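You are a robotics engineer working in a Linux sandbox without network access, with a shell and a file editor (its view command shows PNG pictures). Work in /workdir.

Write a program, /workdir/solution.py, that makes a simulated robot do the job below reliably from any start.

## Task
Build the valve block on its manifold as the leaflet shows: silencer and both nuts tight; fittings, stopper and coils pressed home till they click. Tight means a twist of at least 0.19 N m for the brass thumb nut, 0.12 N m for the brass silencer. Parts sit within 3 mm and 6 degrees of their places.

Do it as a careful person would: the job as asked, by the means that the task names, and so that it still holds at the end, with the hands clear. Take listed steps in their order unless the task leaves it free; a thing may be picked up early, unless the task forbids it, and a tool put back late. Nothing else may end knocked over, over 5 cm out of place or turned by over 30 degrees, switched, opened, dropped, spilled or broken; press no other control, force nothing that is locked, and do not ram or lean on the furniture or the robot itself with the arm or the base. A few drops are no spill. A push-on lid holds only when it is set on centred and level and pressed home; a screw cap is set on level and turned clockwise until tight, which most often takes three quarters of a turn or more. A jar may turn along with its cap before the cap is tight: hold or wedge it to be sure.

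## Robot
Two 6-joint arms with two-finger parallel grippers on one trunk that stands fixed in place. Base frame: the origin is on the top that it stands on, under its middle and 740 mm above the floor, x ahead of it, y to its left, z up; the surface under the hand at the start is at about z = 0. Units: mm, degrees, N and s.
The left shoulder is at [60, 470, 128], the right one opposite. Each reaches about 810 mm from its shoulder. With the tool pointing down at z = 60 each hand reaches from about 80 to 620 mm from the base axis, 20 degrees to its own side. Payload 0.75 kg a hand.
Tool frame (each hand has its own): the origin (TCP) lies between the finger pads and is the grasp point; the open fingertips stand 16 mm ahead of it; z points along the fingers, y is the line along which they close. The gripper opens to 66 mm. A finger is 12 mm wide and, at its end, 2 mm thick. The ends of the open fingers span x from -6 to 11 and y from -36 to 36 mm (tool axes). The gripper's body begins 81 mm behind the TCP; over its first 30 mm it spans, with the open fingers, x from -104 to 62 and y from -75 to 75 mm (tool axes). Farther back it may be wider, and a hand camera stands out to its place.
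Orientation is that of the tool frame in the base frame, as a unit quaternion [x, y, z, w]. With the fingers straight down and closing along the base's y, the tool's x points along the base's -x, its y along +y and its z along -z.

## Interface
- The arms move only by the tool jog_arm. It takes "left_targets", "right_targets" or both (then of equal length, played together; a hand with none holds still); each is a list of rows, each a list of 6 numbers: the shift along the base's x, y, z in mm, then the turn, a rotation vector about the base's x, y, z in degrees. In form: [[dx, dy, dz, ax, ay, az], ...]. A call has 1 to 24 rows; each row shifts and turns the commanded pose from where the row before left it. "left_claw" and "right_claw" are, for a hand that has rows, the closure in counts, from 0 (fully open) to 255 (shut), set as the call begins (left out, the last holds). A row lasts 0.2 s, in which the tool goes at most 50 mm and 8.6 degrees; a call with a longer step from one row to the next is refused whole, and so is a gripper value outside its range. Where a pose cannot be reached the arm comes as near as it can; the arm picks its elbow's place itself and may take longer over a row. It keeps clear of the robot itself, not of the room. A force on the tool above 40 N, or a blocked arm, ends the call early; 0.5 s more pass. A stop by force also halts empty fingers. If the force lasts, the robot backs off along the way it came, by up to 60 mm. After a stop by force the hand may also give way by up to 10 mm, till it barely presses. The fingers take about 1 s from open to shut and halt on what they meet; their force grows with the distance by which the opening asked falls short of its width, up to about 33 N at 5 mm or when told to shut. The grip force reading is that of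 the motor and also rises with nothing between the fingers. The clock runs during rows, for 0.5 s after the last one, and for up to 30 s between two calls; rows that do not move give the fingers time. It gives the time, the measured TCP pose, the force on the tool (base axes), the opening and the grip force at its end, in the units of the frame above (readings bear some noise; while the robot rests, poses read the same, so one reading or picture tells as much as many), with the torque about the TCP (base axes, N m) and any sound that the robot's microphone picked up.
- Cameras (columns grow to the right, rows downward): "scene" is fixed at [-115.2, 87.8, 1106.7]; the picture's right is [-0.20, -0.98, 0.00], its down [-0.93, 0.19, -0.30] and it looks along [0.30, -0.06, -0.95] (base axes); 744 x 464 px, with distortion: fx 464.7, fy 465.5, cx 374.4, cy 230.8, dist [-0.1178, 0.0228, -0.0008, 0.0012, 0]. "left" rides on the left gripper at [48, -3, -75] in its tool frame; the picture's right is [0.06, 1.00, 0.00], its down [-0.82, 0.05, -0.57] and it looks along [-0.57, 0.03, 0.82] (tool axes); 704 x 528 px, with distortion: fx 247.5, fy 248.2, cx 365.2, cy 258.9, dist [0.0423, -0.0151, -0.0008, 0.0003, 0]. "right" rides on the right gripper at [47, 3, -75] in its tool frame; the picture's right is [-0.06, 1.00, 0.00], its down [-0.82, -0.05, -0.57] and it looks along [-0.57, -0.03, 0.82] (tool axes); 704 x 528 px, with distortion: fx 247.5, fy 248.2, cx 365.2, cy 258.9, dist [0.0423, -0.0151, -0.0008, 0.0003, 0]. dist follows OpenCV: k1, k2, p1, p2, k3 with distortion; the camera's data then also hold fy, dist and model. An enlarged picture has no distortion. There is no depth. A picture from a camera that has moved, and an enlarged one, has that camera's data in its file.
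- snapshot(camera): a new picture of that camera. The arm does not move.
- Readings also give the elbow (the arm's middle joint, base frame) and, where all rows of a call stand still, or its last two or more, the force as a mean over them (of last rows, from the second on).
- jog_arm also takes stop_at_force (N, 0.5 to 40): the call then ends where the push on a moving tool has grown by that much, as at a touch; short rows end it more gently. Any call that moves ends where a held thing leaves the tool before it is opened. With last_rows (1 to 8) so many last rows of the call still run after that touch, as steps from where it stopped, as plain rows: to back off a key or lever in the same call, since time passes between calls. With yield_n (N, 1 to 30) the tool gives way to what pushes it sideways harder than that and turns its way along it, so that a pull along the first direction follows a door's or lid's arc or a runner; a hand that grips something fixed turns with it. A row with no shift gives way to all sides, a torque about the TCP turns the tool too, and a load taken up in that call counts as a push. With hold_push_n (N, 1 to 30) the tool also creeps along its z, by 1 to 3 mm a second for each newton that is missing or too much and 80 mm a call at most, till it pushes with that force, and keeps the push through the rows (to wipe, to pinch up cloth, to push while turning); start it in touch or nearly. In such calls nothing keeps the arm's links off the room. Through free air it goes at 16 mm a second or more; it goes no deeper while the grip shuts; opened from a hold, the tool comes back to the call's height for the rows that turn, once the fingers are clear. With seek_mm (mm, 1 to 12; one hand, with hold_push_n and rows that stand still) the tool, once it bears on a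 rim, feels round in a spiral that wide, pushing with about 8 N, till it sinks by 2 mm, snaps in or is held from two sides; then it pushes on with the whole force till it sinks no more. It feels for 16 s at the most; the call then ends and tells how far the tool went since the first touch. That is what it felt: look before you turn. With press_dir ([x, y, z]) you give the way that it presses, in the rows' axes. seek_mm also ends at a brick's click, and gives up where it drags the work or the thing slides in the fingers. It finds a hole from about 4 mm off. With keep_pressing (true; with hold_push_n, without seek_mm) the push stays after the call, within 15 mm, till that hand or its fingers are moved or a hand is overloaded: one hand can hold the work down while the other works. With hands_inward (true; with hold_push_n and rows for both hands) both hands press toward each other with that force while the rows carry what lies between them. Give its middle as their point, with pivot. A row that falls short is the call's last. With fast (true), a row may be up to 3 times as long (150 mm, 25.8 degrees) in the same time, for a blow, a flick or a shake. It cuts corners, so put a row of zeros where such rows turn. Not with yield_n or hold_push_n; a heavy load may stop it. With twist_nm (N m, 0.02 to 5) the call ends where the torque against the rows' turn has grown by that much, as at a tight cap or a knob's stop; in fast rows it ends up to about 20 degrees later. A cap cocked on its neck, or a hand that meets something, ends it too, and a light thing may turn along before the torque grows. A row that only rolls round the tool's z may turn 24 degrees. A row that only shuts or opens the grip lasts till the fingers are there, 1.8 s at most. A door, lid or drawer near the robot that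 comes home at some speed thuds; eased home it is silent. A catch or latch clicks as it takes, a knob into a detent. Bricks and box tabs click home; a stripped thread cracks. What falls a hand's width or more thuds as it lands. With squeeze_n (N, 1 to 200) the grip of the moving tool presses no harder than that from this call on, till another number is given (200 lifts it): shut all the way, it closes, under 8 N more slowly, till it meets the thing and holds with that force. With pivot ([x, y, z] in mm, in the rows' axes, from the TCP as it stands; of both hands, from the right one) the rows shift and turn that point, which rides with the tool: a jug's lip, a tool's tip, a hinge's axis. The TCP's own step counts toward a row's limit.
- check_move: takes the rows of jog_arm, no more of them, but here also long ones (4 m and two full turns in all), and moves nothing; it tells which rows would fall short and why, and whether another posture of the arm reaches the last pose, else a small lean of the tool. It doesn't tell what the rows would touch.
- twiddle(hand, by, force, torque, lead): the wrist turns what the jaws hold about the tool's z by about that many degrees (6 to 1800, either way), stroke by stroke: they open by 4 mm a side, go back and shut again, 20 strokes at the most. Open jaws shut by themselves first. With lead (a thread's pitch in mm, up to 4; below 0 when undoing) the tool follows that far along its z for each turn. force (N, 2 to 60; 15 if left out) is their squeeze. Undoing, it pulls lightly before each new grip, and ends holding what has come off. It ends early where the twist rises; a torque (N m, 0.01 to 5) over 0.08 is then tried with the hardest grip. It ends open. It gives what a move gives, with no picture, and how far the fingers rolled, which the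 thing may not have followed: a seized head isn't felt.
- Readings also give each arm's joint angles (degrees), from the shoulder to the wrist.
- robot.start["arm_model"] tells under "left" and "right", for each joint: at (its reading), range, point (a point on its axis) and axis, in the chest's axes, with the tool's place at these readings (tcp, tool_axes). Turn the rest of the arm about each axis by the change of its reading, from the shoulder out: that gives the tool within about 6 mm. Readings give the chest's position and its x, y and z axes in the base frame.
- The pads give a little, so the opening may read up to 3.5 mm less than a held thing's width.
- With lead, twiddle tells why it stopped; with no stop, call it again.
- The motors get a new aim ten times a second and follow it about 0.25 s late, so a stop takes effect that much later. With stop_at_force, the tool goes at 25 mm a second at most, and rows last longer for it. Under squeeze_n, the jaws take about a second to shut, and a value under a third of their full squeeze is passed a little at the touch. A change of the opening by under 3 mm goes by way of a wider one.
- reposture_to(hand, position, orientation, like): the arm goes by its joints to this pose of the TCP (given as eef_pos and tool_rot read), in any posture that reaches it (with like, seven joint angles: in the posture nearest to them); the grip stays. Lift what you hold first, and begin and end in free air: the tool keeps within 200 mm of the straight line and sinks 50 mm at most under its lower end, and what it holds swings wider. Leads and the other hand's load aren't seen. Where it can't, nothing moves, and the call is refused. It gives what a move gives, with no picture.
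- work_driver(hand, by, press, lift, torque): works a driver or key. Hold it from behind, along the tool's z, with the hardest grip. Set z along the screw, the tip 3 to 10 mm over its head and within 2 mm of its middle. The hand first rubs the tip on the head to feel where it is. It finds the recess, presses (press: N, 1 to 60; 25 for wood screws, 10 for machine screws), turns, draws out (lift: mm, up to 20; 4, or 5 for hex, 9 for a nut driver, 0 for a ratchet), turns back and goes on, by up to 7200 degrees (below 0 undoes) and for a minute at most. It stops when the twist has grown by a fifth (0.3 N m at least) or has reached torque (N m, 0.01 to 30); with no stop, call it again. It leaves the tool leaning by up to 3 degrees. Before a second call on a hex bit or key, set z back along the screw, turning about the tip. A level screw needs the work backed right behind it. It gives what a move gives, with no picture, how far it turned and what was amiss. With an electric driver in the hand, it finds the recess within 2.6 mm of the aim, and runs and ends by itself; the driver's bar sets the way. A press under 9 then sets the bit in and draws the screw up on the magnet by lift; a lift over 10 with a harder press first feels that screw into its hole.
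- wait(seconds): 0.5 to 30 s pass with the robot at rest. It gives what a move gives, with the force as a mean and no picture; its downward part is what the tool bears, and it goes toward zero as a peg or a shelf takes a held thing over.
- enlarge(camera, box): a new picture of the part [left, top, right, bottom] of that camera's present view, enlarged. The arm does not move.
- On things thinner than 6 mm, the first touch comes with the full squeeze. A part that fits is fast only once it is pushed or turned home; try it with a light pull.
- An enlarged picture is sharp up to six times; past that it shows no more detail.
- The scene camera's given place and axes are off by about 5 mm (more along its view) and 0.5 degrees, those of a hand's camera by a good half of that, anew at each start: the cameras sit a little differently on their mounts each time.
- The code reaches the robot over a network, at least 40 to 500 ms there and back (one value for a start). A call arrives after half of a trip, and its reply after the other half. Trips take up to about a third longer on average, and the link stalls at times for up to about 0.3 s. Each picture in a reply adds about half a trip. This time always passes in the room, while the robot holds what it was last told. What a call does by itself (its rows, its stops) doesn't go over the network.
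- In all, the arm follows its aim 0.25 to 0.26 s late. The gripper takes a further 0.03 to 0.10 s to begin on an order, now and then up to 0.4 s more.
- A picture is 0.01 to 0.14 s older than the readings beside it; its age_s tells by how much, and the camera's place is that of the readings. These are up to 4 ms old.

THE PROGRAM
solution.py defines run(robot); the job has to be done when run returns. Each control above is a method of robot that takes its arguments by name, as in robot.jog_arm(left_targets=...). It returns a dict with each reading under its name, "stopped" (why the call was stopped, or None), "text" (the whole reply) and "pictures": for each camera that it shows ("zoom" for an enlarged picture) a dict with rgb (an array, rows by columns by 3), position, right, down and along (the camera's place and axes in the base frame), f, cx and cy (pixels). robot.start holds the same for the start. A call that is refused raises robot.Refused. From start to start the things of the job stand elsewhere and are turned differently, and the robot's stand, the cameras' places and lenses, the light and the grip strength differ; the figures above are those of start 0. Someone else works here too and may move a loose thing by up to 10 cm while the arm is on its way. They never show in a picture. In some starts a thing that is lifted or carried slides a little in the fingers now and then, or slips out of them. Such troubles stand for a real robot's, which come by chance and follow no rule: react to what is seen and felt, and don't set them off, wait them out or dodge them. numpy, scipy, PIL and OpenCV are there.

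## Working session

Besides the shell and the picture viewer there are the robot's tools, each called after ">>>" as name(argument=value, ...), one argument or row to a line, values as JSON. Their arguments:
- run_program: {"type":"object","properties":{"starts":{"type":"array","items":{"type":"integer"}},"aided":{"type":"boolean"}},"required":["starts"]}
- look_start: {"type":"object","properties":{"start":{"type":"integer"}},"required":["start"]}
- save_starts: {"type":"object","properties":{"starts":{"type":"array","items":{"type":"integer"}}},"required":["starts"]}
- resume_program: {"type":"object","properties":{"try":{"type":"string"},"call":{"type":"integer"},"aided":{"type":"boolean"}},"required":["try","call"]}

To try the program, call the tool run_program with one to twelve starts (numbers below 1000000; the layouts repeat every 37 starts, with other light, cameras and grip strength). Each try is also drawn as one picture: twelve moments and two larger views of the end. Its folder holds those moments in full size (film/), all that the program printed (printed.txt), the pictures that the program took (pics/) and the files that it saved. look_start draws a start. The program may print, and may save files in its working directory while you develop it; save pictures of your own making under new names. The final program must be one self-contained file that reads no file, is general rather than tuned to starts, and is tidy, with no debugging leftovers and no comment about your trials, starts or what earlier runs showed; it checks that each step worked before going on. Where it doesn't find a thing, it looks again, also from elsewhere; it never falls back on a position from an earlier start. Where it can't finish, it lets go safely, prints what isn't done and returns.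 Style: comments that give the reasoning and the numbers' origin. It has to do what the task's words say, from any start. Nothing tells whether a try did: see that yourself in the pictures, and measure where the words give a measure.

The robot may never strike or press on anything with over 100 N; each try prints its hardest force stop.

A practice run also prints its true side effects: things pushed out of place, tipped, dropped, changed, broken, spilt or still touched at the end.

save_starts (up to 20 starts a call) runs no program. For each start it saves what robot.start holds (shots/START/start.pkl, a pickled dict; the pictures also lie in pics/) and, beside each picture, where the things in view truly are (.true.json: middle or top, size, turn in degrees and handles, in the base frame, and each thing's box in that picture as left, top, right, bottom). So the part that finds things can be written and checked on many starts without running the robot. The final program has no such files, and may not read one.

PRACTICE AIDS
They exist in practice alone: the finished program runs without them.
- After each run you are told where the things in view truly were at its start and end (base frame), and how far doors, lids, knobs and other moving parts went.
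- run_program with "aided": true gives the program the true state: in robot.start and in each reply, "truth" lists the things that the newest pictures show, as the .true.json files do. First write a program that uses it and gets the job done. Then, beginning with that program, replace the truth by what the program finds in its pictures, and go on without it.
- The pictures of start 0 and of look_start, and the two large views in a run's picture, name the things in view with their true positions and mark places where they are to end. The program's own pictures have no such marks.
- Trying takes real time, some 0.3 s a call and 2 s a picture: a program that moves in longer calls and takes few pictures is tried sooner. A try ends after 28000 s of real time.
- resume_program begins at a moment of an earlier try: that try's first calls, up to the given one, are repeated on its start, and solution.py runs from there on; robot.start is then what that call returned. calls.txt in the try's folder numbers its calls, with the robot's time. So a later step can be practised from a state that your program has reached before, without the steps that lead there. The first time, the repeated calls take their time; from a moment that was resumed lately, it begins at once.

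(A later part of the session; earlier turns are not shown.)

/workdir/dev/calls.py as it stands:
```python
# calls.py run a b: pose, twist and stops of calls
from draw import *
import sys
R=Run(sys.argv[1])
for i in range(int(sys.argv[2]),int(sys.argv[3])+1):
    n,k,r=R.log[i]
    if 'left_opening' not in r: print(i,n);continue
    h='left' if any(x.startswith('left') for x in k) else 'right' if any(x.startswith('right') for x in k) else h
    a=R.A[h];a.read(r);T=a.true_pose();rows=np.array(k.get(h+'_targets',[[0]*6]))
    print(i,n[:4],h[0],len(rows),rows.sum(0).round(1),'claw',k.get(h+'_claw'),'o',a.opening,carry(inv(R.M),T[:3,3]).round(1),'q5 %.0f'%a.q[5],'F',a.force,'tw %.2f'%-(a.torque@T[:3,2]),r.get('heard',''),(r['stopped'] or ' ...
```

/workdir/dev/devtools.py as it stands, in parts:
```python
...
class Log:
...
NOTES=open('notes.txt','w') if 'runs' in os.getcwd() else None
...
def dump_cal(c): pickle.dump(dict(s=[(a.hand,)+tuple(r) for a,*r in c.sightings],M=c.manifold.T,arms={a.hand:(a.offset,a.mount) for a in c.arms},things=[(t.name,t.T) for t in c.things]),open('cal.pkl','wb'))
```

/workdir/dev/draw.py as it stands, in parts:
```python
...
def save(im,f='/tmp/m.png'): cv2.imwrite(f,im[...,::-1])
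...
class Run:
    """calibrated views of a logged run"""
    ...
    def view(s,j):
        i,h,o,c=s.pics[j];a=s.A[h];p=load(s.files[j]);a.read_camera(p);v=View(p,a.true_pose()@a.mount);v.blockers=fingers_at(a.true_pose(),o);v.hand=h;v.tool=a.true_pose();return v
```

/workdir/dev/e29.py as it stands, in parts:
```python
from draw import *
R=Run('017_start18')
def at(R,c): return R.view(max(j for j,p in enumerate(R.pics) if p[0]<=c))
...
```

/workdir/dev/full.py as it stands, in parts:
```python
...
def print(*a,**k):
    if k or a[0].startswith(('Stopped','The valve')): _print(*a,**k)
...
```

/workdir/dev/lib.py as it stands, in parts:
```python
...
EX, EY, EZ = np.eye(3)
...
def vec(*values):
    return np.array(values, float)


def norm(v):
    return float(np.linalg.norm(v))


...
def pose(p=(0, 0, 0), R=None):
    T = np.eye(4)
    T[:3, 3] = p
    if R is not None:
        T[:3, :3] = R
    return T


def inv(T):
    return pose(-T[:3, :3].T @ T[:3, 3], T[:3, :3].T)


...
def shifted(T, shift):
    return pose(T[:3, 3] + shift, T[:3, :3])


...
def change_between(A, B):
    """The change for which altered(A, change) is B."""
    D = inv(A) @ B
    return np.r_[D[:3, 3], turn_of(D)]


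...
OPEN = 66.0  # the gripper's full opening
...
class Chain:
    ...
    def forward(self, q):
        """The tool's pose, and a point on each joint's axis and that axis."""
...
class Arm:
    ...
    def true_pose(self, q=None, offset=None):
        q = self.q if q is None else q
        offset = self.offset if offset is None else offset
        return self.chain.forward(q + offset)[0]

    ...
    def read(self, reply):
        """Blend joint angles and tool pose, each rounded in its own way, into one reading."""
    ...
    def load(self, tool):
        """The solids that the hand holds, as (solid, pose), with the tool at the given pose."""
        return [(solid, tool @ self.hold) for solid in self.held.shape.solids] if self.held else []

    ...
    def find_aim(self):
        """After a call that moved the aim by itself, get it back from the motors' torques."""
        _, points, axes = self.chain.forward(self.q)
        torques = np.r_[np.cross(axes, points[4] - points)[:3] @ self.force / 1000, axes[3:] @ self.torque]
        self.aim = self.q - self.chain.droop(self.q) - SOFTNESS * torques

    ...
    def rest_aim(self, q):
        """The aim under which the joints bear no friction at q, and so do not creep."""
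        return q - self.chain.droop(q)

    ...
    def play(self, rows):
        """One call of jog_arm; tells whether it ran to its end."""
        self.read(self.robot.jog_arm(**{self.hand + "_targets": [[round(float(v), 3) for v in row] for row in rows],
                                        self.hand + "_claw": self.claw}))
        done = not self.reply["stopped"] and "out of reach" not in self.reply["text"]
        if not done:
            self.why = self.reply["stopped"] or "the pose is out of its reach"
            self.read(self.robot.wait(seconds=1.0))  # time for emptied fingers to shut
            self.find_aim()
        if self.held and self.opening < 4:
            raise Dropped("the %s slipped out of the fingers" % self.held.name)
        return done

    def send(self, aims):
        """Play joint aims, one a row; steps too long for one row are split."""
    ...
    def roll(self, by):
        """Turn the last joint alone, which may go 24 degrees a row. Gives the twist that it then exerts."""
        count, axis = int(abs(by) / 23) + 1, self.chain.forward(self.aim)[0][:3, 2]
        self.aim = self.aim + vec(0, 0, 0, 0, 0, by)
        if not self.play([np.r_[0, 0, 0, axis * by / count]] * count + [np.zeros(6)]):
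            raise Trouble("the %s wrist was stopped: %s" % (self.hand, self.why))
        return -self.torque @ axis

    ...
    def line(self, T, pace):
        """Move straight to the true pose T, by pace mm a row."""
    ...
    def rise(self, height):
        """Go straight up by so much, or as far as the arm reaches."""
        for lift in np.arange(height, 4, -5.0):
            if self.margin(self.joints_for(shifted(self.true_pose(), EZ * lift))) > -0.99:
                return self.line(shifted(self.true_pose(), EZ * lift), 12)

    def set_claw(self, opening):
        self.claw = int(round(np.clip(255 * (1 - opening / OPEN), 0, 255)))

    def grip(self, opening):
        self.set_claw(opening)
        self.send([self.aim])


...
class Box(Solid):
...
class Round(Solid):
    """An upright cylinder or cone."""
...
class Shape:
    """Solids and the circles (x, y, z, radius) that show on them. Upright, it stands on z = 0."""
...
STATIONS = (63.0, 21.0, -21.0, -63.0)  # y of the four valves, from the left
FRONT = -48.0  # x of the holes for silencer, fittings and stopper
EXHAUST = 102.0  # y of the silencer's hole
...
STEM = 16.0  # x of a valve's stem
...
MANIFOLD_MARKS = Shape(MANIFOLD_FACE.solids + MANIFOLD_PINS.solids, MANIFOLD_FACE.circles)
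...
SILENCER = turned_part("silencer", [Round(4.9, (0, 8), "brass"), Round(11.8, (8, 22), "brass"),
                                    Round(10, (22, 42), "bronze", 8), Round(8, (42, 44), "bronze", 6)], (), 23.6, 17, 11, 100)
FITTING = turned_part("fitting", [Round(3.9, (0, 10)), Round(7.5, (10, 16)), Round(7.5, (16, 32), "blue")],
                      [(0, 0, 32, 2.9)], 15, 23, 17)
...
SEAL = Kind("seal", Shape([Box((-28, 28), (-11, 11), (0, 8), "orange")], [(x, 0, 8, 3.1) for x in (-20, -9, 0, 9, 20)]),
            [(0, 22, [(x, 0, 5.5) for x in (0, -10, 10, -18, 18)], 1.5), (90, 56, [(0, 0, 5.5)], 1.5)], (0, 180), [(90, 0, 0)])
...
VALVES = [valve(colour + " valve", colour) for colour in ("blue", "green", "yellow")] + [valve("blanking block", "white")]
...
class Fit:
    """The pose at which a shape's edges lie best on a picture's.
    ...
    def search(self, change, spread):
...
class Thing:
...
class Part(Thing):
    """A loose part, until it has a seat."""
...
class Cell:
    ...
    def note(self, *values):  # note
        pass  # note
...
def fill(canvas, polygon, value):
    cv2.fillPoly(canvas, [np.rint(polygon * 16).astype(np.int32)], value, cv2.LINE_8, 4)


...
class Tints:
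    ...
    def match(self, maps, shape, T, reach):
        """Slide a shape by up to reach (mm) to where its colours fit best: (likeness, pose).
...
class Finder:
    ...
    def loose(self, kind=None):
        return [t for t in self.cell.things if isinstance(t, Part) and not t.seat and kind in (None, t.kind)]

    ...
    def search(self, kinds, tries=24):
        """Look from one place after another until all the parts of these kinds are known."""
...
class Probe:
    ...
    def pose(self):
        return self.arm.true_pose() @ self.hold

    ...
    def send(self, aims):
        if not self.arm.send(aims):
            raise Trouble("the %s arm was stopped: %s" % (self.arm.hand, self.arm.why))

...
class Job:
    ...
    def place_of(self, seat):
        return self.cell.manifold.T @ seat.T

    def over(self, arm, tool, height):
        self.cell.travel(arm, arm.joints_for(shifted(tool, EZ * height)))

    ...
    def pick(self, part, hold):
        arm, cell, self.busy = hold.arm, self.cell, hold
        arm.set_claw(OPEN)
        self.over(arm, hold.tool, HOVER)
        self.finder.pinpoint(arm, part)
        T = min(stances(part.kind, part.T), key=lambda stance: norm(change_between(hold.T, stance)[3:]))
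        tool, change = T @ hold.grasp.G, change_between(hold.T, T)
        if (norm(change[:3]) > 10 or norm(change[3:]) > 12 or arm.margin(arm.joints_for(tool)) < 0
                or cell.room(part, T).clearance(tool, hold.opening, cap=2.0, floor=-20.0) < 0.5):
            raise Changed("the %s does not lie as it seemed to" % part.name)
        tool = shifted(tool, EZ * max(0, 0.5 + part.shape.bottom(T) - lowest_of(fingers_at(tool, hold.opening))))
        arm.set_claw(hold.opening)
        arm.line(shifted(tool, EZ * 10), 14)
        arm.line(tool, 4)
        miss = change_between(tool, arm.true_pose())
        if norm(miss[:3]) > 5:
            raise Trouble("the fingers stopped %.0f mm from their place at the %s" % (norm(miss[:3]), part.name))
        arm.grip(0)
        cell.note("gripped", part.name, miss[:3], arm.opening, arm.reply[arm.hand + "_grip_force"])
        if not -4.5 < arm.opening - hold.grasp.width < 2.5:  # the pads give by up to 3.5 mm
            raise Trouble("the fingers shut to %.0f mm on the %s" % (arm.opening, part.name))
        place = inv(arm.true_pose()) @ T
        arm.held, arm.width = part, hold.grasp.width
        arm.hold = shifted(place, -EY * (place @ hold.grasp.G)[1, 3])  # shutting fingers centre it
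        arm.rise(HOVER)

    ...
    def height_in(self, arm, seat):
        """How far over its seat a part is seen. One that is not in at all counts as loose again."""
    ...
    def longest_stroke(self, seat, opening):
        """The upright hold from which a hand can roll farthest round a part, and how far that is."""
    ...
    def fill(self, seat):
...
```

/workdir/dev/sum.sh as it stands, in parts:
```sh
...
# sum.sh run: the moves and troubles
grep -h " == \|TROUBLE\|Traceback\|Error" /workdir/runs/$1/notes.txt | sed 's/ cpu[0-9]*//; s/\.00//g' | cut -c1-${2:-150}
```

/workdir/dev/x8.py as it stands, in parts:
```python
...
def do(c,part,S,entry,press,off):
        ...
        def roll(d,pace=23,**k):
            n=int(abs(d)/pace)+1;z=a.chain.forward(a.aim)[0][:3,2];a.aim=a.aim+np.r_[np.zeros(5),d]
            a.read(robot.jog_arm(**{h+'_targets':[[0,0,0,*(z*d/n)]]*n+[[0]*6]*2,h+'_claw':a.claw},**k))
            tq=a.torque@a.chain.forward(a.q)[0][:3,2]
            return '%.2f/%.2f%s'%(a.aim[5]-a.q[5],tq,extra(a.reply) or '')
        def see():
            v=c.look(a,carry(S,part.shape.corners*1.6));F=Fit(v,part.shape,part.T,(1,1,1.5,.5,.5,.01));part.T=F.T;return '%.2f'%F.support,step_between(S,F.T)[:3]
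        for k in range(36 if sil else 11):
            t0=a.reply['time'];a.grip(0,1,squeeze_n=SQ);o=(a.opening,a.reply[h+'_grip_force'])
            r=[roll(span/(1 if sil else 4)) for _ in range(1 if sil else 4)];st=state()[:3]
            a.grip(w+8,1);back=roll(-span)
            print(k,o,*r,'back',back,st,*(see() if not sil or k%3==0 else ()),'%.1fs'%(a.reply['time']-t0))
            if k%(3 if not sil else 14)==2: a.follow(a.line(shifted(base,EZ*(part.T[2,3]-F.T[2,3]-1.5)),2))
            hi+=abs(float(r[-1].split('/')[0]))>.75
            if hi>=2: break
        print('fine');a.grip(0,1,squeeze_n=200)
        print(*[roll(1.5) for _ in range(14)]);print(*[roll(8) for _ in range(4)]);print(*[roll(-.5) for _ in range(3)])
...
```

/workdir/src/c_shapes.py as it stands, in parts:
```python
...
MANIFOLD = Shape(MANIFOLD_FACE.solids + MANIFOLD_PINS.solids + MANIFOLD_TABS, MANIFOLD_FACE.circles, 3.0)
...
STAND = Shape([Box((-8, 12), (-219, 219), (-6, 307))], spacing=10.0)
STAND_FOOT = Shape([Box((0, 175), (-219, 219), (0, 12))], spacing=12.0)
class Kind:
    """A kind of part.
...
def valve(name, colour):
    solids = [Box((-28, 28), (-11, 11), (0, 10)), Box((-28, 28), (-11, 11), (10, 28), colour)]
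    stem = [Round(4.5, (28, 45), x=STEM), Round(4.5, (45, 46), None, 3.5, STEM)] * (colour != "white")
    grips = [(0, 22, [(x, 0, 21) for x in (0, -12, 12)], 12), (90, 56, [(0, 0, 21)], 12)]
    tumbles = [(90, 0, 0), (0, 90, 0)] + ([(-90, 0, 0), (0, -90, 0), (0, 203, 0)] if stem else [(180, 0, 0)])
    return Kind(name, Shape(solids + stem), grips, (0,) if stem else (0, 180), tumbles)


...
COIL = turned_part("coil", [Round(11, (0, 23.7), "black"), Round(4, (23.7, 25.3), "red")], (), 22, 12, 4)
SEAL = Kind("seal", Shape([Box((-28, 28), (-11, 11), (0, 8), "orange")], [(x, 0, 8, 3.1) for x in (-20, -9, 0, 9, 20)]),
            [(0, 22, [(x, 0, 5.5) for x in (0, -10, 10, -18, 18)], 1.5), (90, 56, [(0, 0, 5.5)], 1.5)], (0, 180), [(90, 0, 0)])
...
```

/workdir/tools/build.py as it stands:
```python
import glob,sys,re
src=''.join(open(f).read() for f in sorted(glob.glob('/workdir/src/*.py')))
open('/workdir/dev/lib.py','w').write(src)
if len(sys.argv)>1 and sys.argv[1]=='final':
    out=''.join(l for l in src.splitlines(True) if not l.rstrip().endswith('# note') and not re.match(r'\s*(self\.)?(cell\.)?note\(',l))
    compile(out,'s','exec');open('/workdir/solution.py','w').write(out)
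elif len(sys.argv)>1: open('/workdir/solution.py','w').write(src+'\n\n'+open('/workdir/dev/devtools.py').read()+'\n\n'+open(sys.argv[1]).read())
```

View /tmp/m.png

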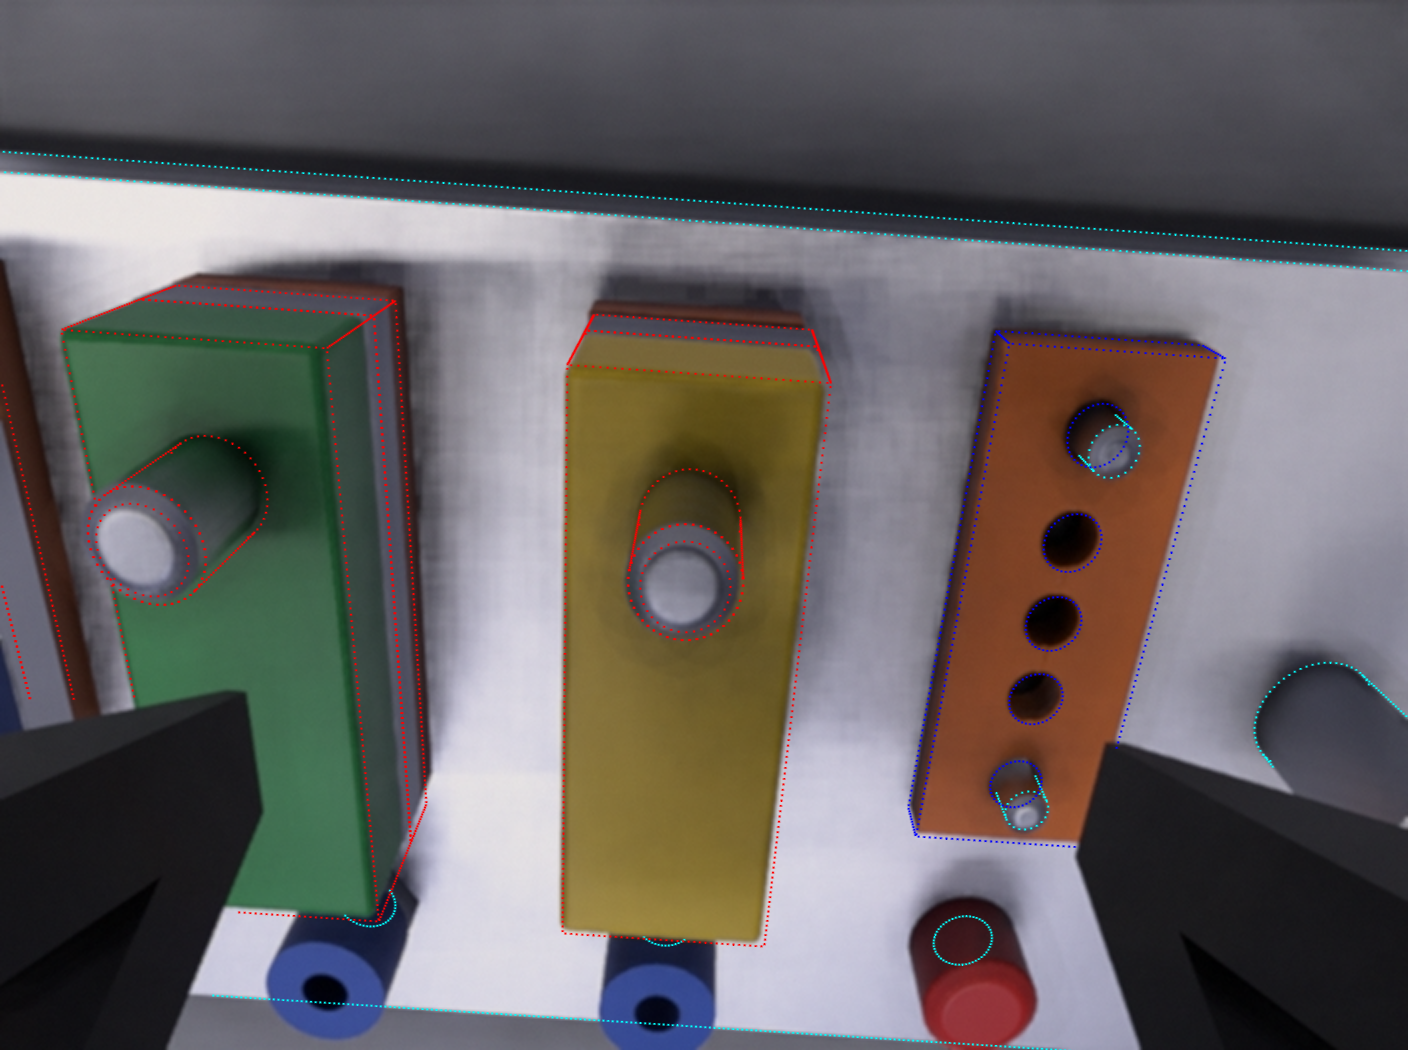

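```bash
cd /workdir/dev; cat > e30.py <<'E'
from draw import *
import re
cases=[]
for r in ('017_start0','017_start18','017_start31','017_start5'):
    R=Run(r)
    for l in open(R.d+'notes.txt'):
        m=re.match(r'c(\d+) .* height (blue valve|green valve|yellow valve|blanking block|seal \d)',l)
        if m and not (m[2][:3]=='bla' and r!='017_start0'):
            c=int(m[1]);v=R.view(max(j for j,p in enumerate(R.pics) if p[0]<=c))
            seal=m[2][0]=='s';k=int(m[2][-1])-1 if seal else [x.name for x in VALVES].index(m[2])
            S=R.M@pose((0,STATIONS[k],0 if seal else 8))
            th=[(SEAL.shape,R.M@pose((0,y,0))) for y in STATIONS[:k+1 if seal else 4]]+([] if seal else [(VALVES[i].shape,R.M@pose((0,STATIONS[i],8))) for i in range(k+1)])
            th+=[(FITTING.shape,R.M@pose((FRONT,y,-10))) for y in STATIONS]+[(SILENCER.shape,R.M@pose((FRONT,EXHAUST,-8)))]
            bl=[(s,T) for sh,T in th for s in sh.solids]
            f=Fit(v,MANIFOLD_MARKS,R.M,(1.5,1.5,1.5,.3,.3,.3),bl,inv(R.M)@S)
            cases.append((r,m[2],v,f.T@inv(R.M)@S,[(s,T) for s,T in bl if norm(T[:3,3]-S[:3,3])>1]))
def vs(name,s,b,tr):
    so=[Box((-28+b,28-b),(-11+b,11-b),(0,10)),Box((-28+s,28-s),(-11+s,11-s),(10,28-s),'x')]
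    return Shape(so+[Round(4.5,(28-s,44.5),x=STEM),Round(4.5,(44.5,46),None,tr,STEM)]*(name[:3]!='bla'))
def test(label,mk,sel):
    o=[]
    for r,n,v,S,bl in cases:
        if sel(n):
            f=Fit(v,mk(n),S,(.8,.8,2,1.5,1.5,1),bl,np.eye(4),-.5);o.append([f.support,*change_between(S,f.T)])
    o=np.array(o);print(label,len(o),o.mean(0),o.std(0))
for s,b,tr in ((0,0,3.5),(.2,0,3.),(.3,0,3.),(.4,0,3.),(.4,.2,3.),(.5,.1,3.),(.3,.1,3.3)): test((s,b,tr),lambda n:vs(n,s,b,tr),lambda n:n[0]!='s')
for s,h in ((0,3.1),(0,3.0),(.1,3.0),(.1,2.9),(.2,3.0)): test((s,h),lambda n:Shape([Box((-28+s,28-s),(-11+s,11-s),(0,8),'o')],[(x,0,8,h) for x in (-20,-9,0,9,20)]),lambda n:n[0]=='s')
E
python3 e30.py
```

```text
(0, 0, 3.5) 10 [ 0.79 -0.19  0.06 -1.01 -0.31  0.56  0.12] [0.11 0.38 0.7  0.53 0.91 0.97 0.36]
(0.2, 0, 3.0) 10 [ 0.79 -0.23  0.23  0.07 -0.06  0.    0.07] [0.1  0.29 0.25 0.46 0.33 0.17 0.24]
(0.3, 0, 3.0) 10 [ 0.75 -0.26  0.24  0.62  0.01 -0.21  0.15] [0.05 0.3  0.28 0.41 0.24 0.44 0.24]
(0.4, 0, 3.0) 10 [ 0.69 -0.26  0.21  1.61 -0.04 -0.61  0.13] [0.03 0.35 0.34 0.65 0.29 0.72 0.26]
(0.4, 0.2, 3.0) 10 [ 0.7  -0.34  0.23  1.19 -0.06 -0.29  0.15] [0.06 0.35 0.39 0.4  0.5  0.41 0.25]
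(0.5, 0.1, 3.0) 10 [ 0.66 -0.29  0.24  2.12  0.01 -0.64  0.15] [0.05 0.43 0.46 0.74 0.36 0.73 0.3 ]
(0.3, 0.1, 3.3) 10 [ 0.77 -0.28  0.25  0.62  0.02 -0.17  0.11] [0.05 0.3  0.28 0.45 0.22 0.33 0.24]
(0, 3.1) 15 [ 0.93  0.1   0.11 -0.89 -0.11 -0.38  0.05] [0.03 0.41 0.28 0.4  0.26 0.39 0.24]
(0, 3.0) 15 [ 0.9   0.09  0.11 -0.85 -0.12 -0.33  0.05] [0.02 0.41 0.27 0.39 0.26 0.36 0.24]
(0.1, 3.0) 15 [ 0.91  0.03  0.1  -0.13 -0.07 -0.17  0.04] [0.02 0.41 0.27 0.43 0.18 0.4  0.24]
(0.1, 2.9) 15 [ 0.85  0.02  0.1  -0.1  -0.03 -0.12  0.05] [0.04 0.4  0.27 0.44 0.25 0.47 0.25]
(0.2, 3.0) 15 [ 0.91 -0.04  0.09  0.6  -0.05  0.02  0.04] [0.02 0.61 0.27 0.48 0.29 0.6  0.24]
```

```bash
cd /workdir; for k in silencer fitting stopper strap nut; do grep -h " height .*$k" runs/017_start{0,18,31,5}/notes.txt | sed 's/.*height //' | awk '{k=$0; if (n++<14) print k}' | cut -c1-90; done; echo; for r in 0 18 31 5; do awk '/ == /{name=$5" "$6; w=$0; sub(/.* w /,"",w); sub(/ .*/,"",w); h=($0~/ left /)?"L":"R"; l=$0; sub(/.*lean /,"",l); sub(/\..*/,"",l)} / felt True/{s=$0; sub(/.*tool /,"",s); split(s,a,"]"); n=a[2]; sub(/ \[.*/,"",n); print name,h,"w"w,"lean"l,a[1]"]",n}' runs/017_start$r/notes.txt; done | sort | cut -c1-80 | column -c 200
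```

```text
silencer 0.79 321 [ 0.01 -0.12  4.06 -0.07  0.77 -0.  ]
silencer 0.80 284 [ 0.12  0.14  3.76 -0.08  0.67  0.  ]
silencer 0.75 283 [-0.05 -0.02  0.61  0.4   0.53  0.  ]
silencer 0.72 290 [-0.05  0.2   4.02  0.23  0.02  0.  ]
silencer 0.60 289 [-0.15  0.15  5.06  0.47 -0.06  0.  ]
silencer 0.65 284 [-0.07 -0.07  1.36 -0.03 -0.38  0.  ]
silencer 0.70 335 [-0.07  0.09  4.18  0.09  0.37 -0.  ]
silencer 0.69 284 [-0.24  0.    4.46 -0.09  0.62  0.  ]
silencer 0.73 294 [-0.26  0.14  0.6   0.52  0.9   0.  ]
silencer 0.71 320 [-0.01  0.02  4.06  0.02  0.68  0.  ]
silencer 0.60 272 [-0.23 -0.01  3.7   0.12  0.25 -0.  ]
silencer 0.67 296 [-0.18  0.11  0.33  0.21  0.47  0.  ]
fitting 1 0.73 169 [ 0.67  0.08  0.16  0.13 -1.26  0.  ]
fitting 2 0.95 128 [ 0.15  0.4  -0.25 -0.2   0.47  0.  ]
fitting 3 0.96 149 [ 0.31  0.25 -1.07 -0.15 -0.49  0.  ]
fitting 1 0.86 145 [ 0.29 -0.35 -0.98 -0.03 -0.55  0.  ]
fitting 2 0.79 169 [ 0.14 -0.12  0.37  0.02 -0.59  0.  ]
fitting 3 0.76 168 [-0.24 -0.78  0.55 -1.13  0.22 -0.  ]
fitting 1 0.80 144 [-0.09  0.24 -0.61  0.04  0.2   0.  ]
fitting 2 0.95 147 [ 0.1   0.38 -0.48 -0.22  0.43  0.  ]
fitting 3 0.76 161 [-0.03  0.31 -0.38  0.01  0.4   0.  ]
fitting 1 0.72 169 [-0.29 -0.46  0.43 -0.5   0.24  0.  ]
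fitting 2 0.86 145 [-0.53  0.12  1.2   0.5   0.9   0.  ]
fitting 3 0.81 145 [ 0.06 -0.27  1.03 -0.3  -0.21  0.  ]
stopper 0.79 163 [ 0.16  0.47 -0.95  0.63 -0.24  0.  ]
stopper 0.85 157 [ 0.01  0.06  0.16  0.24 -0.13 -0.  ]
stopper 0.77 166 [ 0.12  0.3  -0.12  0.52 -0.15  0.  ]
stopper 0.87 142 [-0.04  0.1   0.44  0.38 -0.01  0.  ]
strap 0.97 147 [ 0.11  0.1   0.35  0.5   0.48 -0.16]
strap 0.89 135 [-0.41 -0.15  3.58 -1.48 -0.37  0.07]
strap 0.65 255 [ 0.39 -0.65  1.89 -1.5  -4.15 -0.03]
strap 0.74 272 [-0.01 -0.81  2.5  -1.3  -3.82  0.04]
strap 0.75 296 [ -1.53   0.31   8.92  -0.   -11.01   0.44]
strap 0.69 243 [ 0.21 -0.36  2.52 -1.5  -3.91  0.11]
strap 0.69 269 [ 0.08 -0.74  2.24 -1.32 -3.93 -0.02]
strap 0.86 245 [-0.59 -0.58  2.38 -1.47 -3.91  0.1 ]
strap 0.85 245 [-0.89 -0.29  2.48 -1.14 -2.22 -0.06]
strap 0.84 257 [-0.87 -0.57  2.45 -0.91 -2.34 -0.12]
strap 0.87 271 [-0.95 -0.59  2.64 -0.89 -1.78 -0.13]
strap 0.88 259 [-1.   -0.51  2.47 -0.88 -1.76 -0.14]
strap 0.91 263 [-0.56  0.03  3.12 -1.2  -1.53  0.07]
strap 0.90 263 [-0.28  0.27  2.88 -1.29 -2.91  0.02]
left nut 0.89 131 [-0.05 -0.2   7.06  1.06 -0.29  0.  ]
left nut 0.89 140 [-0.15 -0.19  6.37  0.03 -0.34  0.  ]
left nut 0.91 136 [-0.01 -0.14  0.38  0.13 -0.59  0.  ]
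left nut 0.89 125 [-0.12 -0.08  0.21  0.25 -0.45 -0.  ]
left nut 0.91 125 [-0.04 -0.05  0.22  0.33 -0.63 -0.  ]
left nut 0.93 126 [-0.05 -0.1   0.26  0.22 -0.58 -0.  ]
left nut 0.93 126 [-0.07 -0.07  0.26  0.22 -0.62 -0.  ]
left nut 0.90 126 [-0.03 -0.05  0.27  0.42 -0.69  0.  ]
left nut 0.88 135 [ 0.06 -0.2   0.48  0.12 -0.67  0.  ]
left nut 0.93 126 [-0.09 -0.14  0.28  0.09 -0.42 -0.  ]
left nut 0.89 125 [ 0.   -0.03  0.22  0.27 -0.73 -0.  ]
left nut 0.88 134 [ 0.01 -0.18  0.42  0.04 -0.62  0.  ]
left nut 0.88 125 [-0.06 -0.09  0.19  0.11 -0.62  0.  ]
left nut 0.85 124 [ 0.56 -0.48  6.44 -0.39 -0.1  -0.  ]
bash: column: command not found
```

```bash
cd /workdir; cat > dev/felt.py <<'E'
import sys,re,glob,collections,numpy as np
np.set_printoptions(suppress=True,precision=1,linewidth=200)
G=collections.defaultdict(list)
for pat in sys.argv[1:]:
  for f in sorted(glob.glob('/workdir/runs/%s*/notes.txt'%pat)):
    for l in open(f):
        m=re.search(r'== (.*?) @.*? (left|right) lean (\S+) w (\S+)',l)
        if m: name=re.sub(r' ?\d|left |right ','',m[1]).split();name=name[-1] if name[-1]!='block' else 'block';key=(name,float(m[4])>50);tag=f.split('/')[-2][9:]+m[2][0]+'%d'%float(m[3])
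        m=re.search(r'felt (True|False) \[(.*?)\] tool \[(.*?)\] (\d+)',l)
        if m: G[key].append((tag,m[1]=='True',np.array(m[3].split(),float)[:2],int(m[4])))
for k,v in sorted(G.items()):
    ok=[x for x in v if x[1]];P=np.array([x[2] for x in ok]).reshape(-1,2)
    print(k,'ok',len(ok),'fail',len(v)-len(ok),'mean',P.mean(0) if len(P) else '','sd',P.std(0) if len(P) else '','strokes',[x[3] for x in ok][:40],'failed:',dict(collections.Counter(x[0] for x in v if not x[1])))
E
python3 dev/felt.py 017; grep -n -A14 "== seal 4" runs/017_start31/notes.txt | grep -v "  try" | cut -c1-700 | head -12
```

```text
('block', False) ok 0 fail 9 mean  sd  strokes [] failed: {'5r0': 9}
('block', True) ok 3 fail 9 mean [-0.3  0.4] sd [0.2 0.2] strokes [2, 11, 0] failed: {'5r0': 9}
('fitting', False) ok 12 fail 0 mean [ 0.  -0.2] sd [0.5 0.5] strokes [0, 0, 2, 0, 0, 3, 2, 3, 6, 0, 0, 0] failed: {}
('nut', False) ok 3 fail 0 mean [-0.2  0.1] sd [0.3 0.1] strokes [4, 3, 1] failed: {}
('seal', False) ok 14 fail 0 mean [0.  0.1] sd [0.5 0.7] strokes [0, 0, 0, 1, 0, 2, 1, 8, 1, 0, 0, 0, 0, 0] failed: {}
('seal', True) ok 1 fail 5 mean [-0.7  0.5] sd [0. 0.] strokes [3] failed: {'31r0': 5}
('silencer', False) ok 4 fail 0 mean [-0.1 -0.4] sd [0.4 0.8] strokes [0, 2, 1, 0] failed: {}
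('stopper', False) ok 4 fail 0 mean [ 0.1 -0.6] sd [0.2 0.6] strokes [1, 0, 2, 0] failed: {}
('strap', False) ok 6 fail 1 mean [-0.4  0.4] sd [0.9 0.8] strokes [19, 11, 9, 6, 4, 0] failed: {'18r0': 1}
('valve', False) ok 6 fail 0 mean [-0.2  0.5] sd [0.9 0.6] strokes [1, 0, 0, 0, 2, 3] failed: {}
('valve', True) ok 3 fail 0 mean [-1.6  0.2] sd [0.8 0.5] strokes [0, 1, 3] failed: {}
254:c481 t727 cpu44 == seal 4 seal @(88.4 95.2 -0.5 h105 t0) right lean 0.00 w 56 cost 16.99 home
255-c483 t736 cpu45 blob black [70.  8. 15.] 5.34 None
256-c484 t736 cpu45 pinpoint seal 1.00 0.95 @(93.1 97.3 -1.9 h105 t1) [ 0.76 -5.06 -1.34 -0.12  0.02 -0.6 ]
257-c487 t743 cpu45 gripped seal [-0.07  0.81  2.42] 55.40 29.00
258-c490 t749 cpu45 in hand seal 0.92 0.92 [-0.34 -0.97 -0.06 -0.01  0.57 -0.01] 55.40
259-c490 t749 cpu45 sight 0.78 218 [ 0.34  0.02  0.49 -0.07 -0.05 -0.13]
260-c491 t752 cpu45 centred [ 0.14  0.53 18.45  0.03  0.01  0.33]
261-c513 t783 cpu45 felt False [  0.24   2.64  14.33 -12.39 -11.08   4.  ] tool [-2.57 -0.46 -0.48] 20 [ 0.3  0.1 16.4] [-0.  -1.3 -0.1  1.1 12.8] [-0.1 -1.4 -0.4  1.  12.7] [ 0.6 -1.3 -0.2  1.1 12.5] [ 0.3 -1.4 -0.3  1.  12.6] [ 0.2 -1.4 -0.4  1.  12.5] [ 0.6 -1.3 -0.3  1.1 12.7] [ 0.2 -1.3 -0.   1.1 12.6] [-0.  -1.4 -0.1  1.2 12.9] [ 0.4 -1.3 -0.1  1.4 13. ] [ 0.4 -1.  -0.1  1.3 12.9] [-0.1 -1.2 -0.   1.4 13. ] [-0.  -1.1  0.2  1.4 13.2] [ 0.2 -1.1  0.3  1.7 13.4] [ 0.3 -0.8  0.1  1.8 13.3] [ 0.1 -1.7  0.1  1.9 13.4] [ 0.1 -1.6  0.1  2.  13.6] [ 0.1 -1.5  0.1  2.1 13.9] [ 0.1 -1.4  0.2  2.3 14.1] [ 0.2 -1.2  0.1  2.3 14.3] [ 0.1 -1.2  0.2  2.6 14.3]
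262-c517 t788 cpu46 in hand seal 0.92 0.92 [-0.01 -0.01 -0.05 -0.01 -0.19  0.1 ] 55.40
263-c517 t788 cpu46 sight 0.82 220 [ 0.03  0.07  0.34 -0.09 -0.07 -0.12]
264-c519 t793 cpu46 centred [ 0.63  0.34 18.62  0.06  0.06 -0.16]
265-c541 t824 cpu46 felt False [-0.75 -0.9  19.81 -8.73 -8.07  0.11] tool [0.9  0.75 0.02] 20 [ 1.3  0.5 15.9] [-0.9 -0.6 -0.1  1.1 14.9] [-0.1 -1.4 -0.1  1.  14.9] [-0.1 -1.5 -0.   1.1 14.9] [-0.  -1.4  0.   1.  14.9] [ 0.  -1.5 -0.   0.9 15.1] [-0.  -1.6 -0.   0.7 15.2] [-0.  -0.8  0.   0.6 15.4] [ 0.  -0.9  0.1  0.5 15.7] [-0.2 -0.9  0.1  0.5 15.8] [-0.2 -1.   0.   0.5 15.9] [ 0.  -1.   0.1  0.7 16.2] [-0.4 -1.8  0.1  0.6 16.3] [-0.4 -1.8  0.1  0.5 16.5] [ 0.1 -1.  -0.1  0.4 16.9] [-0.1 -1.1 -0.1  0.5 17.1] [-0.1 -1.  -0.2  0.4 17.2] [ 0.1 -1.1 -0.1  0.6 17.5] [ 0.4 -1.9 -0.4  0.6 17.9] [ 0.6 -1.8 -0.9 -0.  18.9] [ 1.4 -1.  -0.8 -0.9 19.8]
```

```bash
cd /workdir; grep -h centred runs/017*/notes.txt | sed 's/.*\[//; s/\]//' | awk '{z=$3; printf "%.1f/%.1f ", z, sqrt($1*$1+$2*$2)}' | fold -w 200; echo; cd dev; python3 calls.py 017_start18 543 549 | cut -c1-150; python3 calls.py 017_start18 619 624 | cut -c1-150
```

```text
11.2/0.9 13.2/1.2 12.5/1.2 13.3/1.1 14.8/1.2 18.5/0.5 20.0/0.2 19.6/1.0 19.8/1.1 10.0/0.8 10.0/0.7 11.1/0.3 6.0/0.4 27.4/0.9 29.8/1.1 16.5/1.3 10.8/0.5 9.8/0.3 11.7/1.1 13.4/1.6 13.5/1.8 19.5/0.7 19.5
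/1.8 21.0/2.9 19.9/0.9 11.6/1.1 9.9/1.0 11.1/0.4 6.4/0.2 24.3/0.7 26.4/1.2 30.4/1.1 31.8/0.2 11.3/0.7 13.9/0.9 11.8/1.0 12.9/0.9 12.4/0.8 19.0/1.3 20.5/1.0 18.9/0.4 18.4/0.5 18.6/0.7 18.9/0.8 19.7/0.9
 18.6/0.5 9.5/0.8 12.8/0.8 12.9/1.2 11.6/0.8 12.4/1.5 20.2/0.4 17.4/0.7 19.3/0.8 21.3/0.8 9.1/0.2 11.3/1.1 12.0/1.2 10.3/0.9 14.6/1.3 9.2/0.6 11.8/0.4 9.9/0.9 10.9/0.4 11.9/0.9 11.2/0.6 12.8/1.1 11.4/
0.4 13.9/1.2 11.0/1.1 11.3/0.5 11.2/0.7 11.9/2.1 11.7/1.5 12.9/1.3 12.3/1.0 10.8/0.7 27.6/0.5 15.2/0.9 15.3/0.5 
543 jog_ l 15 [ 182.1 -172.6   32.8   -0.7   -0.3   49.6] claw 255 o 55.0 [  2.3 -62.4  73.2] q5 28 F [-1.1  3.1 -1.2] tw 0.01  
544 enlarge
545 jog_ l 5 [ -0.3   1.9 -22.3  -3.2   0.1  -0.4] claw 255 o 55.0 [ -0.1 -61.6  45. ] q5 29 F [  7.  -13.8   1.1] tw 0.02  
546 jog_ l 7 [-0.6  0.1 -2.9  0.4 -0.1 -0.1] claw 255 o 55.0 [ -1.2 -60.7  45.6] q5 29 F [ 1.7 -5.4  1.2] tw -0.01  
547 jog_ l 7 [-0.1 -0.1  0.6  0.1 -0.3  0. ] claw 255 o 55.0 [  0.1 -61.2  45.8] q5 29 F [ 5.3 -8.7  1.6] tw -0.06  
548 jog_ l 4 [-0.2  0.2 -6.9  0.5  0.3 -0.2] claw 255 o 55.0 [ -0.2 -61.1  45.4] q5 29 F [-1.5  4.4  0.9] tw 0.01  
549 jog_ l 2 [-1.8  3.5 -7.8  1.1  0.6  0. ] claw 255 o 55.0 [ -0.2 -61.   45.4] q5 29 F [  5.9 -10.9   9.3] tw -0.01  
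619 snapshot
620 jog_ r 6 [  0.    0.7 -24.7   0.9   0.1   0.1] claw 255 o 17.5 [-11.1 -24.3  88.3] q5 -29 F [-1.6 -4.3 -4.1] tw 0.03  
621 jog_ r 7 [ 0.2  0.1  2.8  0.4  0.2 -0. ] claw 255 o 17.5 [-12.  -23.7  88.7] q5 -29 F [ 0.   0.3 -3.9] tw -0.04  
622 jog_ r 7 [-0.   0.   0.3  0.  -0.  -0. ] claw 255 o 17.5 [-11.9 -23.3  88.9] q5 -30 F [ 2.7  2.7 -2.8] tw -0.01  
623 jog_ r 7 [-0.   0.   0.1  0.  -0.   0. ] claw 255 o 17.5 [-12.2 -24.5  89. ] q5 -30 F [-0.3 -1.3 -4.3] tw -0.02  
624 jog_ r 4 [  0.3  -1.4 -14.5  -1.7   0.7  -0.1] claw 255 o 17.5 [-11.4 -23.6  84.7] q5 -30 F [0.4 2.1 0.2] tw -0.05  
```

```bash
cd /workdir; grep -A12 "== left nut" runs/017_start0/notes.txt | cut -c1-170; grep -h "height blank\|height strap" runs/017_start0/notes.txt; grep -h gripped runs/017_start{0,18,31,5}/notes.txt | awk '{printf "%s ", $NF}' | fold -w 200; tail -3 runs/017_start0/calls.txt; python3 -c "
import pickle,numpy as np
np.set_printoptions(suppress=True,precision=0)
c=pickle.load(open('runs/017_start0/cal.pkl','rb'))
print([(n,T[:3,3]) for n,T in c['things']])"
```

```text
c600 t852 cpu57 == left nut thumb nut @(235.6 93.4 0.4 h-0 t0) left lean 0.00 w 26 cost 1.12 home
c602 t855 cpu57 blob black [272.  68.  15.] 13.42 None
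c603 t855 cpu57 pinpoint thumb nut 0.84 0.97 @(236.8 92.0 0.3 h-0 t0) [ 1.2  -1.45 -0.14  0.09 -0.01  0.  ]
c606 t860 cpu57 gripped thumb nut [ 0.02 -0.78 -1.93] 24.50 33.10
c609 t864 cpu57 in hand thumb nut 0.89 0.89 [0.23 0.29 0.32 0.03 0.33 0.  ] 24.50
c609 t864 cpu57 sight 0.85 149 [-0.32  0.41  0.28 -0.34 -0.19  0.1 ]
c613 t872 cpu57 centred [ 0.84  1.02 16.46  0.39 -0.17 -0.08]
c619 t879 cpu57 felt True [ 0.43 -0.37  7.74 -0.62  0.93  0.73] tool [-0.56  0.04  0.01] 4 [ 2.1  1.6 14.3] [-0.7 -0.5  2.3  1.5 14.2] [-0.6 -0.5  1.9  1.3 14.2] [-1.  -0
c620 t880 cpu57 pressed [ 0.08 -0.27  6.54 -0.41  0.86  0.51] 
c625 t885 cpu57 sight 0.88 147 [-0.09  0.7   0.26 -0.49  0.02  0.12]
c625 t885 cpu58 height left nut 0.89 131 [-0.05 -0.2   7.06  1.06 -0.29  0.  ]
c628 t892 cpu58 sight 1.00 73 [-0.3  -0.15  0.42  0.07  0.04  0.12]
c628 t892 cpu58 height left nut 0.89 140 [-0.15 -0.19  6.37  0.03 -0.34  0.  ]
c536 t769 cpu54 height blanking block 0.69 356 [ 0.2  -1.35 -0.88 -2.78 -1.8   0.73]
c600 t852 cpu57 height strap 0.97 147 [ 0.11  0.1   0.35  0.5   0.48 -0.16]
32.30 32.30 32.40 33.10 32.50 33.50 32.80 32.80 32.30 33.30 32.50 32.90 32.30 33.10 33.00 33.00 32.90 33.20 32.90 33.10 33.10 33.10 33.70 33.00 33.10 32.90 33.30 33.80 32.50 32.50 33.20 32.60 33.00 33
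.40 28.70 28.90 29.20 29.20 29.00 28.90 29.10 28.80 28.60 28.70 29.00 23.80 24.10 23.90 23.70 23.90 24.10 23.90 24.20 23.60 24.10 23.70 24.30 24.20 24.20 24.10 23.50 24.30 23.30 24.30 23.90 23.80 23.7
0 24.10 24.20 23.70 23.70 23.90 821 1198.8 s jog_arm
822 1201.9 s jog_arm
823 1203.5 s jog_arm
[('mast', array([ 0.,  0., 95.])), ("mast's foot", array([0., 0., 0.])), ('arm base', array([ 60., 470.,   0.])), ('arm base', array([  60., -470.,    0.])), ('manifold', array([361.,  80.,  26.])), ('leaflet', array([554.,  97.,  10.])), ("leaflet's foot", array([554.,  97.,   3.])), ('rack', array([ 279., -194.,    0.])), ('coil', array([ 189., -340.,   -1.])), ('thumb nut', array([ 384., -320.,    0.])), ('coil', array([ 476., -219.,    1.])), ('silencer', array([314., 182.,  18.])), ('fitting', array([314., 143.,  16.])), ('fitting', array([313., 101.,  16.])), ('fitting', array([313.,  59.,  16.])), ('coil', array([230.,  -0.,   0.])), ('stopper', array([313.,  17.,  16.])), ('seal', array([362., 143.,  26.])), ('seal', array([361., 101.,  26.])), ('seal', array([361.,  59.,  26.])), ('seal', array([361.,  17.,  26.])), ('blue valve', array([362., 143.,  34.])), ('green valve', array([361., 101.,  34.])), ('yellow valve', array([361.,  59.,  34.])), ('blanking block', array([361.,  17.,  34.])), ('strap', array([349.,  80.,  62.])), ('thumb nut', array([350., 180.,  72.]))]
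```

```bash
cd /workdir; python3 - <<'E'
import re
p='src/c_shapes.py';s=open(p).read()
s=s.replace('''    solids = [Box((-28, 28), (-11, 11), (0, 10)), Box((-28, 28), (-11, 11), (10, 28), colour)]
    stem = [Round(4.5, (28, 45), x=STEM), Round(4.5, (45, 46), None, 3.5, STEM)] * (colour != "white")
''','''    # It is 56 by 22 by 28, but the body's edges are rounded and so show 0.2 mm further in.
    solids = [Box((-27.9, 27.9), (-10.9, 10.9), (0, 10)), Box((-27.8, 27.8), (-10.8, 10.8), (10, 27.8), colour)]
    stem = [Round(4.5, (27.8, 44.5), x=STEM), Round(4.5, (44.5, 46), None, 3.2, STEM)] * (colour != "white")
''').replace('return Kind(name, Shape(solids + stem), grips','return Kind(name, Shape(solids + stem, [(x, 0, 0, 3.1) for x in (-20, 20)]), grips')
s=s.replace('Shape([Box((-28, 28), (-11, 11), (0, 8), "orange")], [(x, 0, 8, 3.1) for x in (-20, -9, 0, 9, 20)])','Shape([Box((-27.9, 27.9), (-10.9, 10.9), (0, 8), "orange")], [(x, 0, 8, 3.1) for x in (-20, -9, 0, 9, 20)])')
open(p,'w').write(s)
E
cat > dev/restore.py <<'E'
def restore(robot,run,file):
    """a Job as it stood in an earlier run"""
    d='/workdir/runs/'+run+'/';first=pickle.load(open(d+'log.pkl','rb'))[0][2];st=pickle.load(open(d+file,'rb'))
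    for h in ('left','right'): first['pictures'][h]['rgb']=np.zeros((528,704,3),np.uint8)
    robot.start=first;robot=Log(robot);job=Job(robot);c=job.cell
    r=robot.wait(seconds=0.5)
    for a in c.arms:
        a.offset,a.mount=st['arms'][a.hand];a.read(r);a.find_aim();a.set_claw(a.opening)
    kinds={k.name:k for k in job.finder.stock};fixed={'manifold':MANIFOLD,'leaflet':STAND,"leaflet's foot":STAND_FOOT}
    for n,T in st['things']:
        if n in kinds: c.things.append(Part(kinds[n],T))
        elif n in fixed: c.things.append(Thing(n,fixed[n],T))
        if n=='manifold': c.manifold=c.things[-1]
    for s in job.seats:
        for p in job.finder.loose(s.kind):
            if norm(p.T[:3,3]-job.place_of(s)[:3,3])<8 and not s.part: p.seat,s.part=s,p;s.done=s.fast=True
    job.finder.doubt*=.05
    return robot,job
E
cat > dev/x10.py <<'E'
exec(open('/workdir/dev/restore.py').read())
def twist(arm,by,step,nm,**k):
    n=int(abs(by)/step);axis=arm.chain.forward(arm.aim)[0][:3,2];q0=arm.q.copy();p0=arm.true_pose()
    arm.aim=arm.aim+vec(0,0,0,0,0,by)
    r=arm.robot.jog_arm(**{arm.hand+'_targets':[[0,0,0,*map(float,axis*by/n)]]*n,arm.hand+'_claw':255,'twist_nm':nm},**k);arm.read(r)
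    arm.cell.note('twist',by,step,nm,k,'went',arm.q[5]-q0[5],'walk',change_between(p0,arm.true_pose())[:3],'o',arm.opening,'tw',-arm.torque@axis,r['stopped'],r.get('heard'))
    if r['stopped']: arm.find_aim();arm.send([arm.rest_aim(arm.q)]*2)
    return r['stopped']
def run(robot):
  try:
    robot,job=restore(robot,'017_start0','cal.pkl');seat=job.seats[14];seat.done=seat.fast=False
    hold,stroke=job.longest_stroke(seat,34);arm=hold.arm;arm.cell=job.cell;arm.set_claw(OPEN);job.over(arm,hold.tool,18);job.height_in(arm,seat)
    home=shifted(hold.tool,seat.part.seen[:3,3]-seat.part.T[:3,3]);arm.set_claw(34);arm.line(shifted(home,EZ*10),10);arm.line(home,4);q5=arm.q[5]
    def back():
        arm.grip(34);arm.roll(q5-arm.q[5]);arm.line(home,3);arm.grip(0);job.cell.note('home',change_between(home,arm.true_pose())[:3],arm.opening,arm.reply[arm.hand+'_grip_force'])
    arm.grip(0)
    for _ in range(9):
        if twist(arm,stroke,23,.24): break
        back()
    for sq in (200,22):
      arm.robot.jog_arm(**{arm.hand+'_targets':[[0]*6],'squeeze_n':sq})
      for nm,step in ((.25,3),(.35,3),(.45,3),(.6,3),(.3,10)):
        back();twist(arm,30,step,nm)
    arm.robot.jog_arm(**{arm.hand+'_targets':[[0]*6],'squeeze_n':200})
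    arm.grip(34);arm.rise(45);arm.grip(OPEN);job.height_in(arm,seat);seat.done=seat.fast=True;seat.part.T=job.place_of(seat)
    for s in job.seats[16:]: job.fill(s)
  except Exception:
    import traceback;traceback.print_exc(file=NOTES);NOTES.flush()
  robot.save();dump_cal(job.cell)
E
python3 tools/build.py dev/x10.py
```

```text
(no output)
```

>>> resume_program(
  try="017_start0",
  call=625,
)

```text
start 0: the program ran to its end; ended at 970 s after 43 calls; force stops 1, the hardest at 60 N; side effects: none; picture: runs/018_start0/film.png
truly, at the start (base frame, mm): orange seal plate middle [342.0, 321.0, 4.0], turned -27.0 degrees; orange seal plate middle [527.0, 399.0, 4.0], turned -33.0 degrees; orange seal plate middle [172.0, 171.0, 4.0], turned 77.0 degrees; orange seal plate middle [246.0, 300.0, 4.0], turned -36.0 degrees; blue valve middle [124.0, 231.0, 23.0], turned 111.0 degrees; green valve middle [265.0, 405.0, 23.0], turned -155.0 degrees; yellow valve middle [424.0, 358.0, 23.0], turned 132.0 degrees; white blanking block middle [329.0, 397.0, 14.0], turned -141.0 degrees; clamping strap middle [466.0, 98.0, 5.0], turned 66.0 degrees; black coil middle [190.0, -341.0, 13.0], turned 45.0 degrees; black coil middle [477.0, -221.0, 13.0], turned -146.0 degrees; black coil middle [369.0, -125.0, 13.0], turned -56.0 degrees; brass thumb nut middle [386.0, -319.0, 9.0], turned -30.0 degrees; brass thumb nut middle [236.0, 92.0, 9.0], turned -50.0 degrees; blue air fitting middle [363.0, -221.0, 16.0], turned -173.0 degrees; blue air fitting middle [452.0, -160.0, 16.0], turned -175.0 degrees
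truly, at the end (base frame, mm): orange seal plate middle [361.0, 59.0, 30.0], turned -90.0 degrees; orange seal plate middle [361.0, 101.0, 30.0], turned -90.0 degrees; orange seal plate middle [361.0, 143.0, 30.0], turned 90.0 degrees; orange seal plate middle [361.0, 17.0, 30.0], turned -90.0 degrees; blue valve middle [361.0, 143.0, 57.0], turned -90.0 degrees; green valve middle [361.0, 101.0, 57.0], turned -90.0 degrees; yellow valve middle [361.0, 59.0, 57.0], turned -90.0 degrees; white blanking block middle [361.0, 17.0, 48.0], turned 90.0 degrees; clamping strap middle [349.0, 81.0, 67.0], turned 90.0 degrees; black coil middle [190.0, -341.0, 13.0], turned 45.0 degrees; black coil middle [477.0, -221.0, 13.0], turned -146.0 degrees; black coil middle [228.0, -1.0, 13.0], turned 34.0 degrees; brass thumb nut middle [386.0, -319.0, 9.0], turned -30.0 degrees; brass thumb nut middle [349.0, 180.0, 81.0], turned -65.0 degrees; blue air fitting middle [313.0, 143.0, 32.0], turned -158.0 degrees; blue air fitting middle [313.0, 101.0, 32.0], turned -159.0 degrees
```

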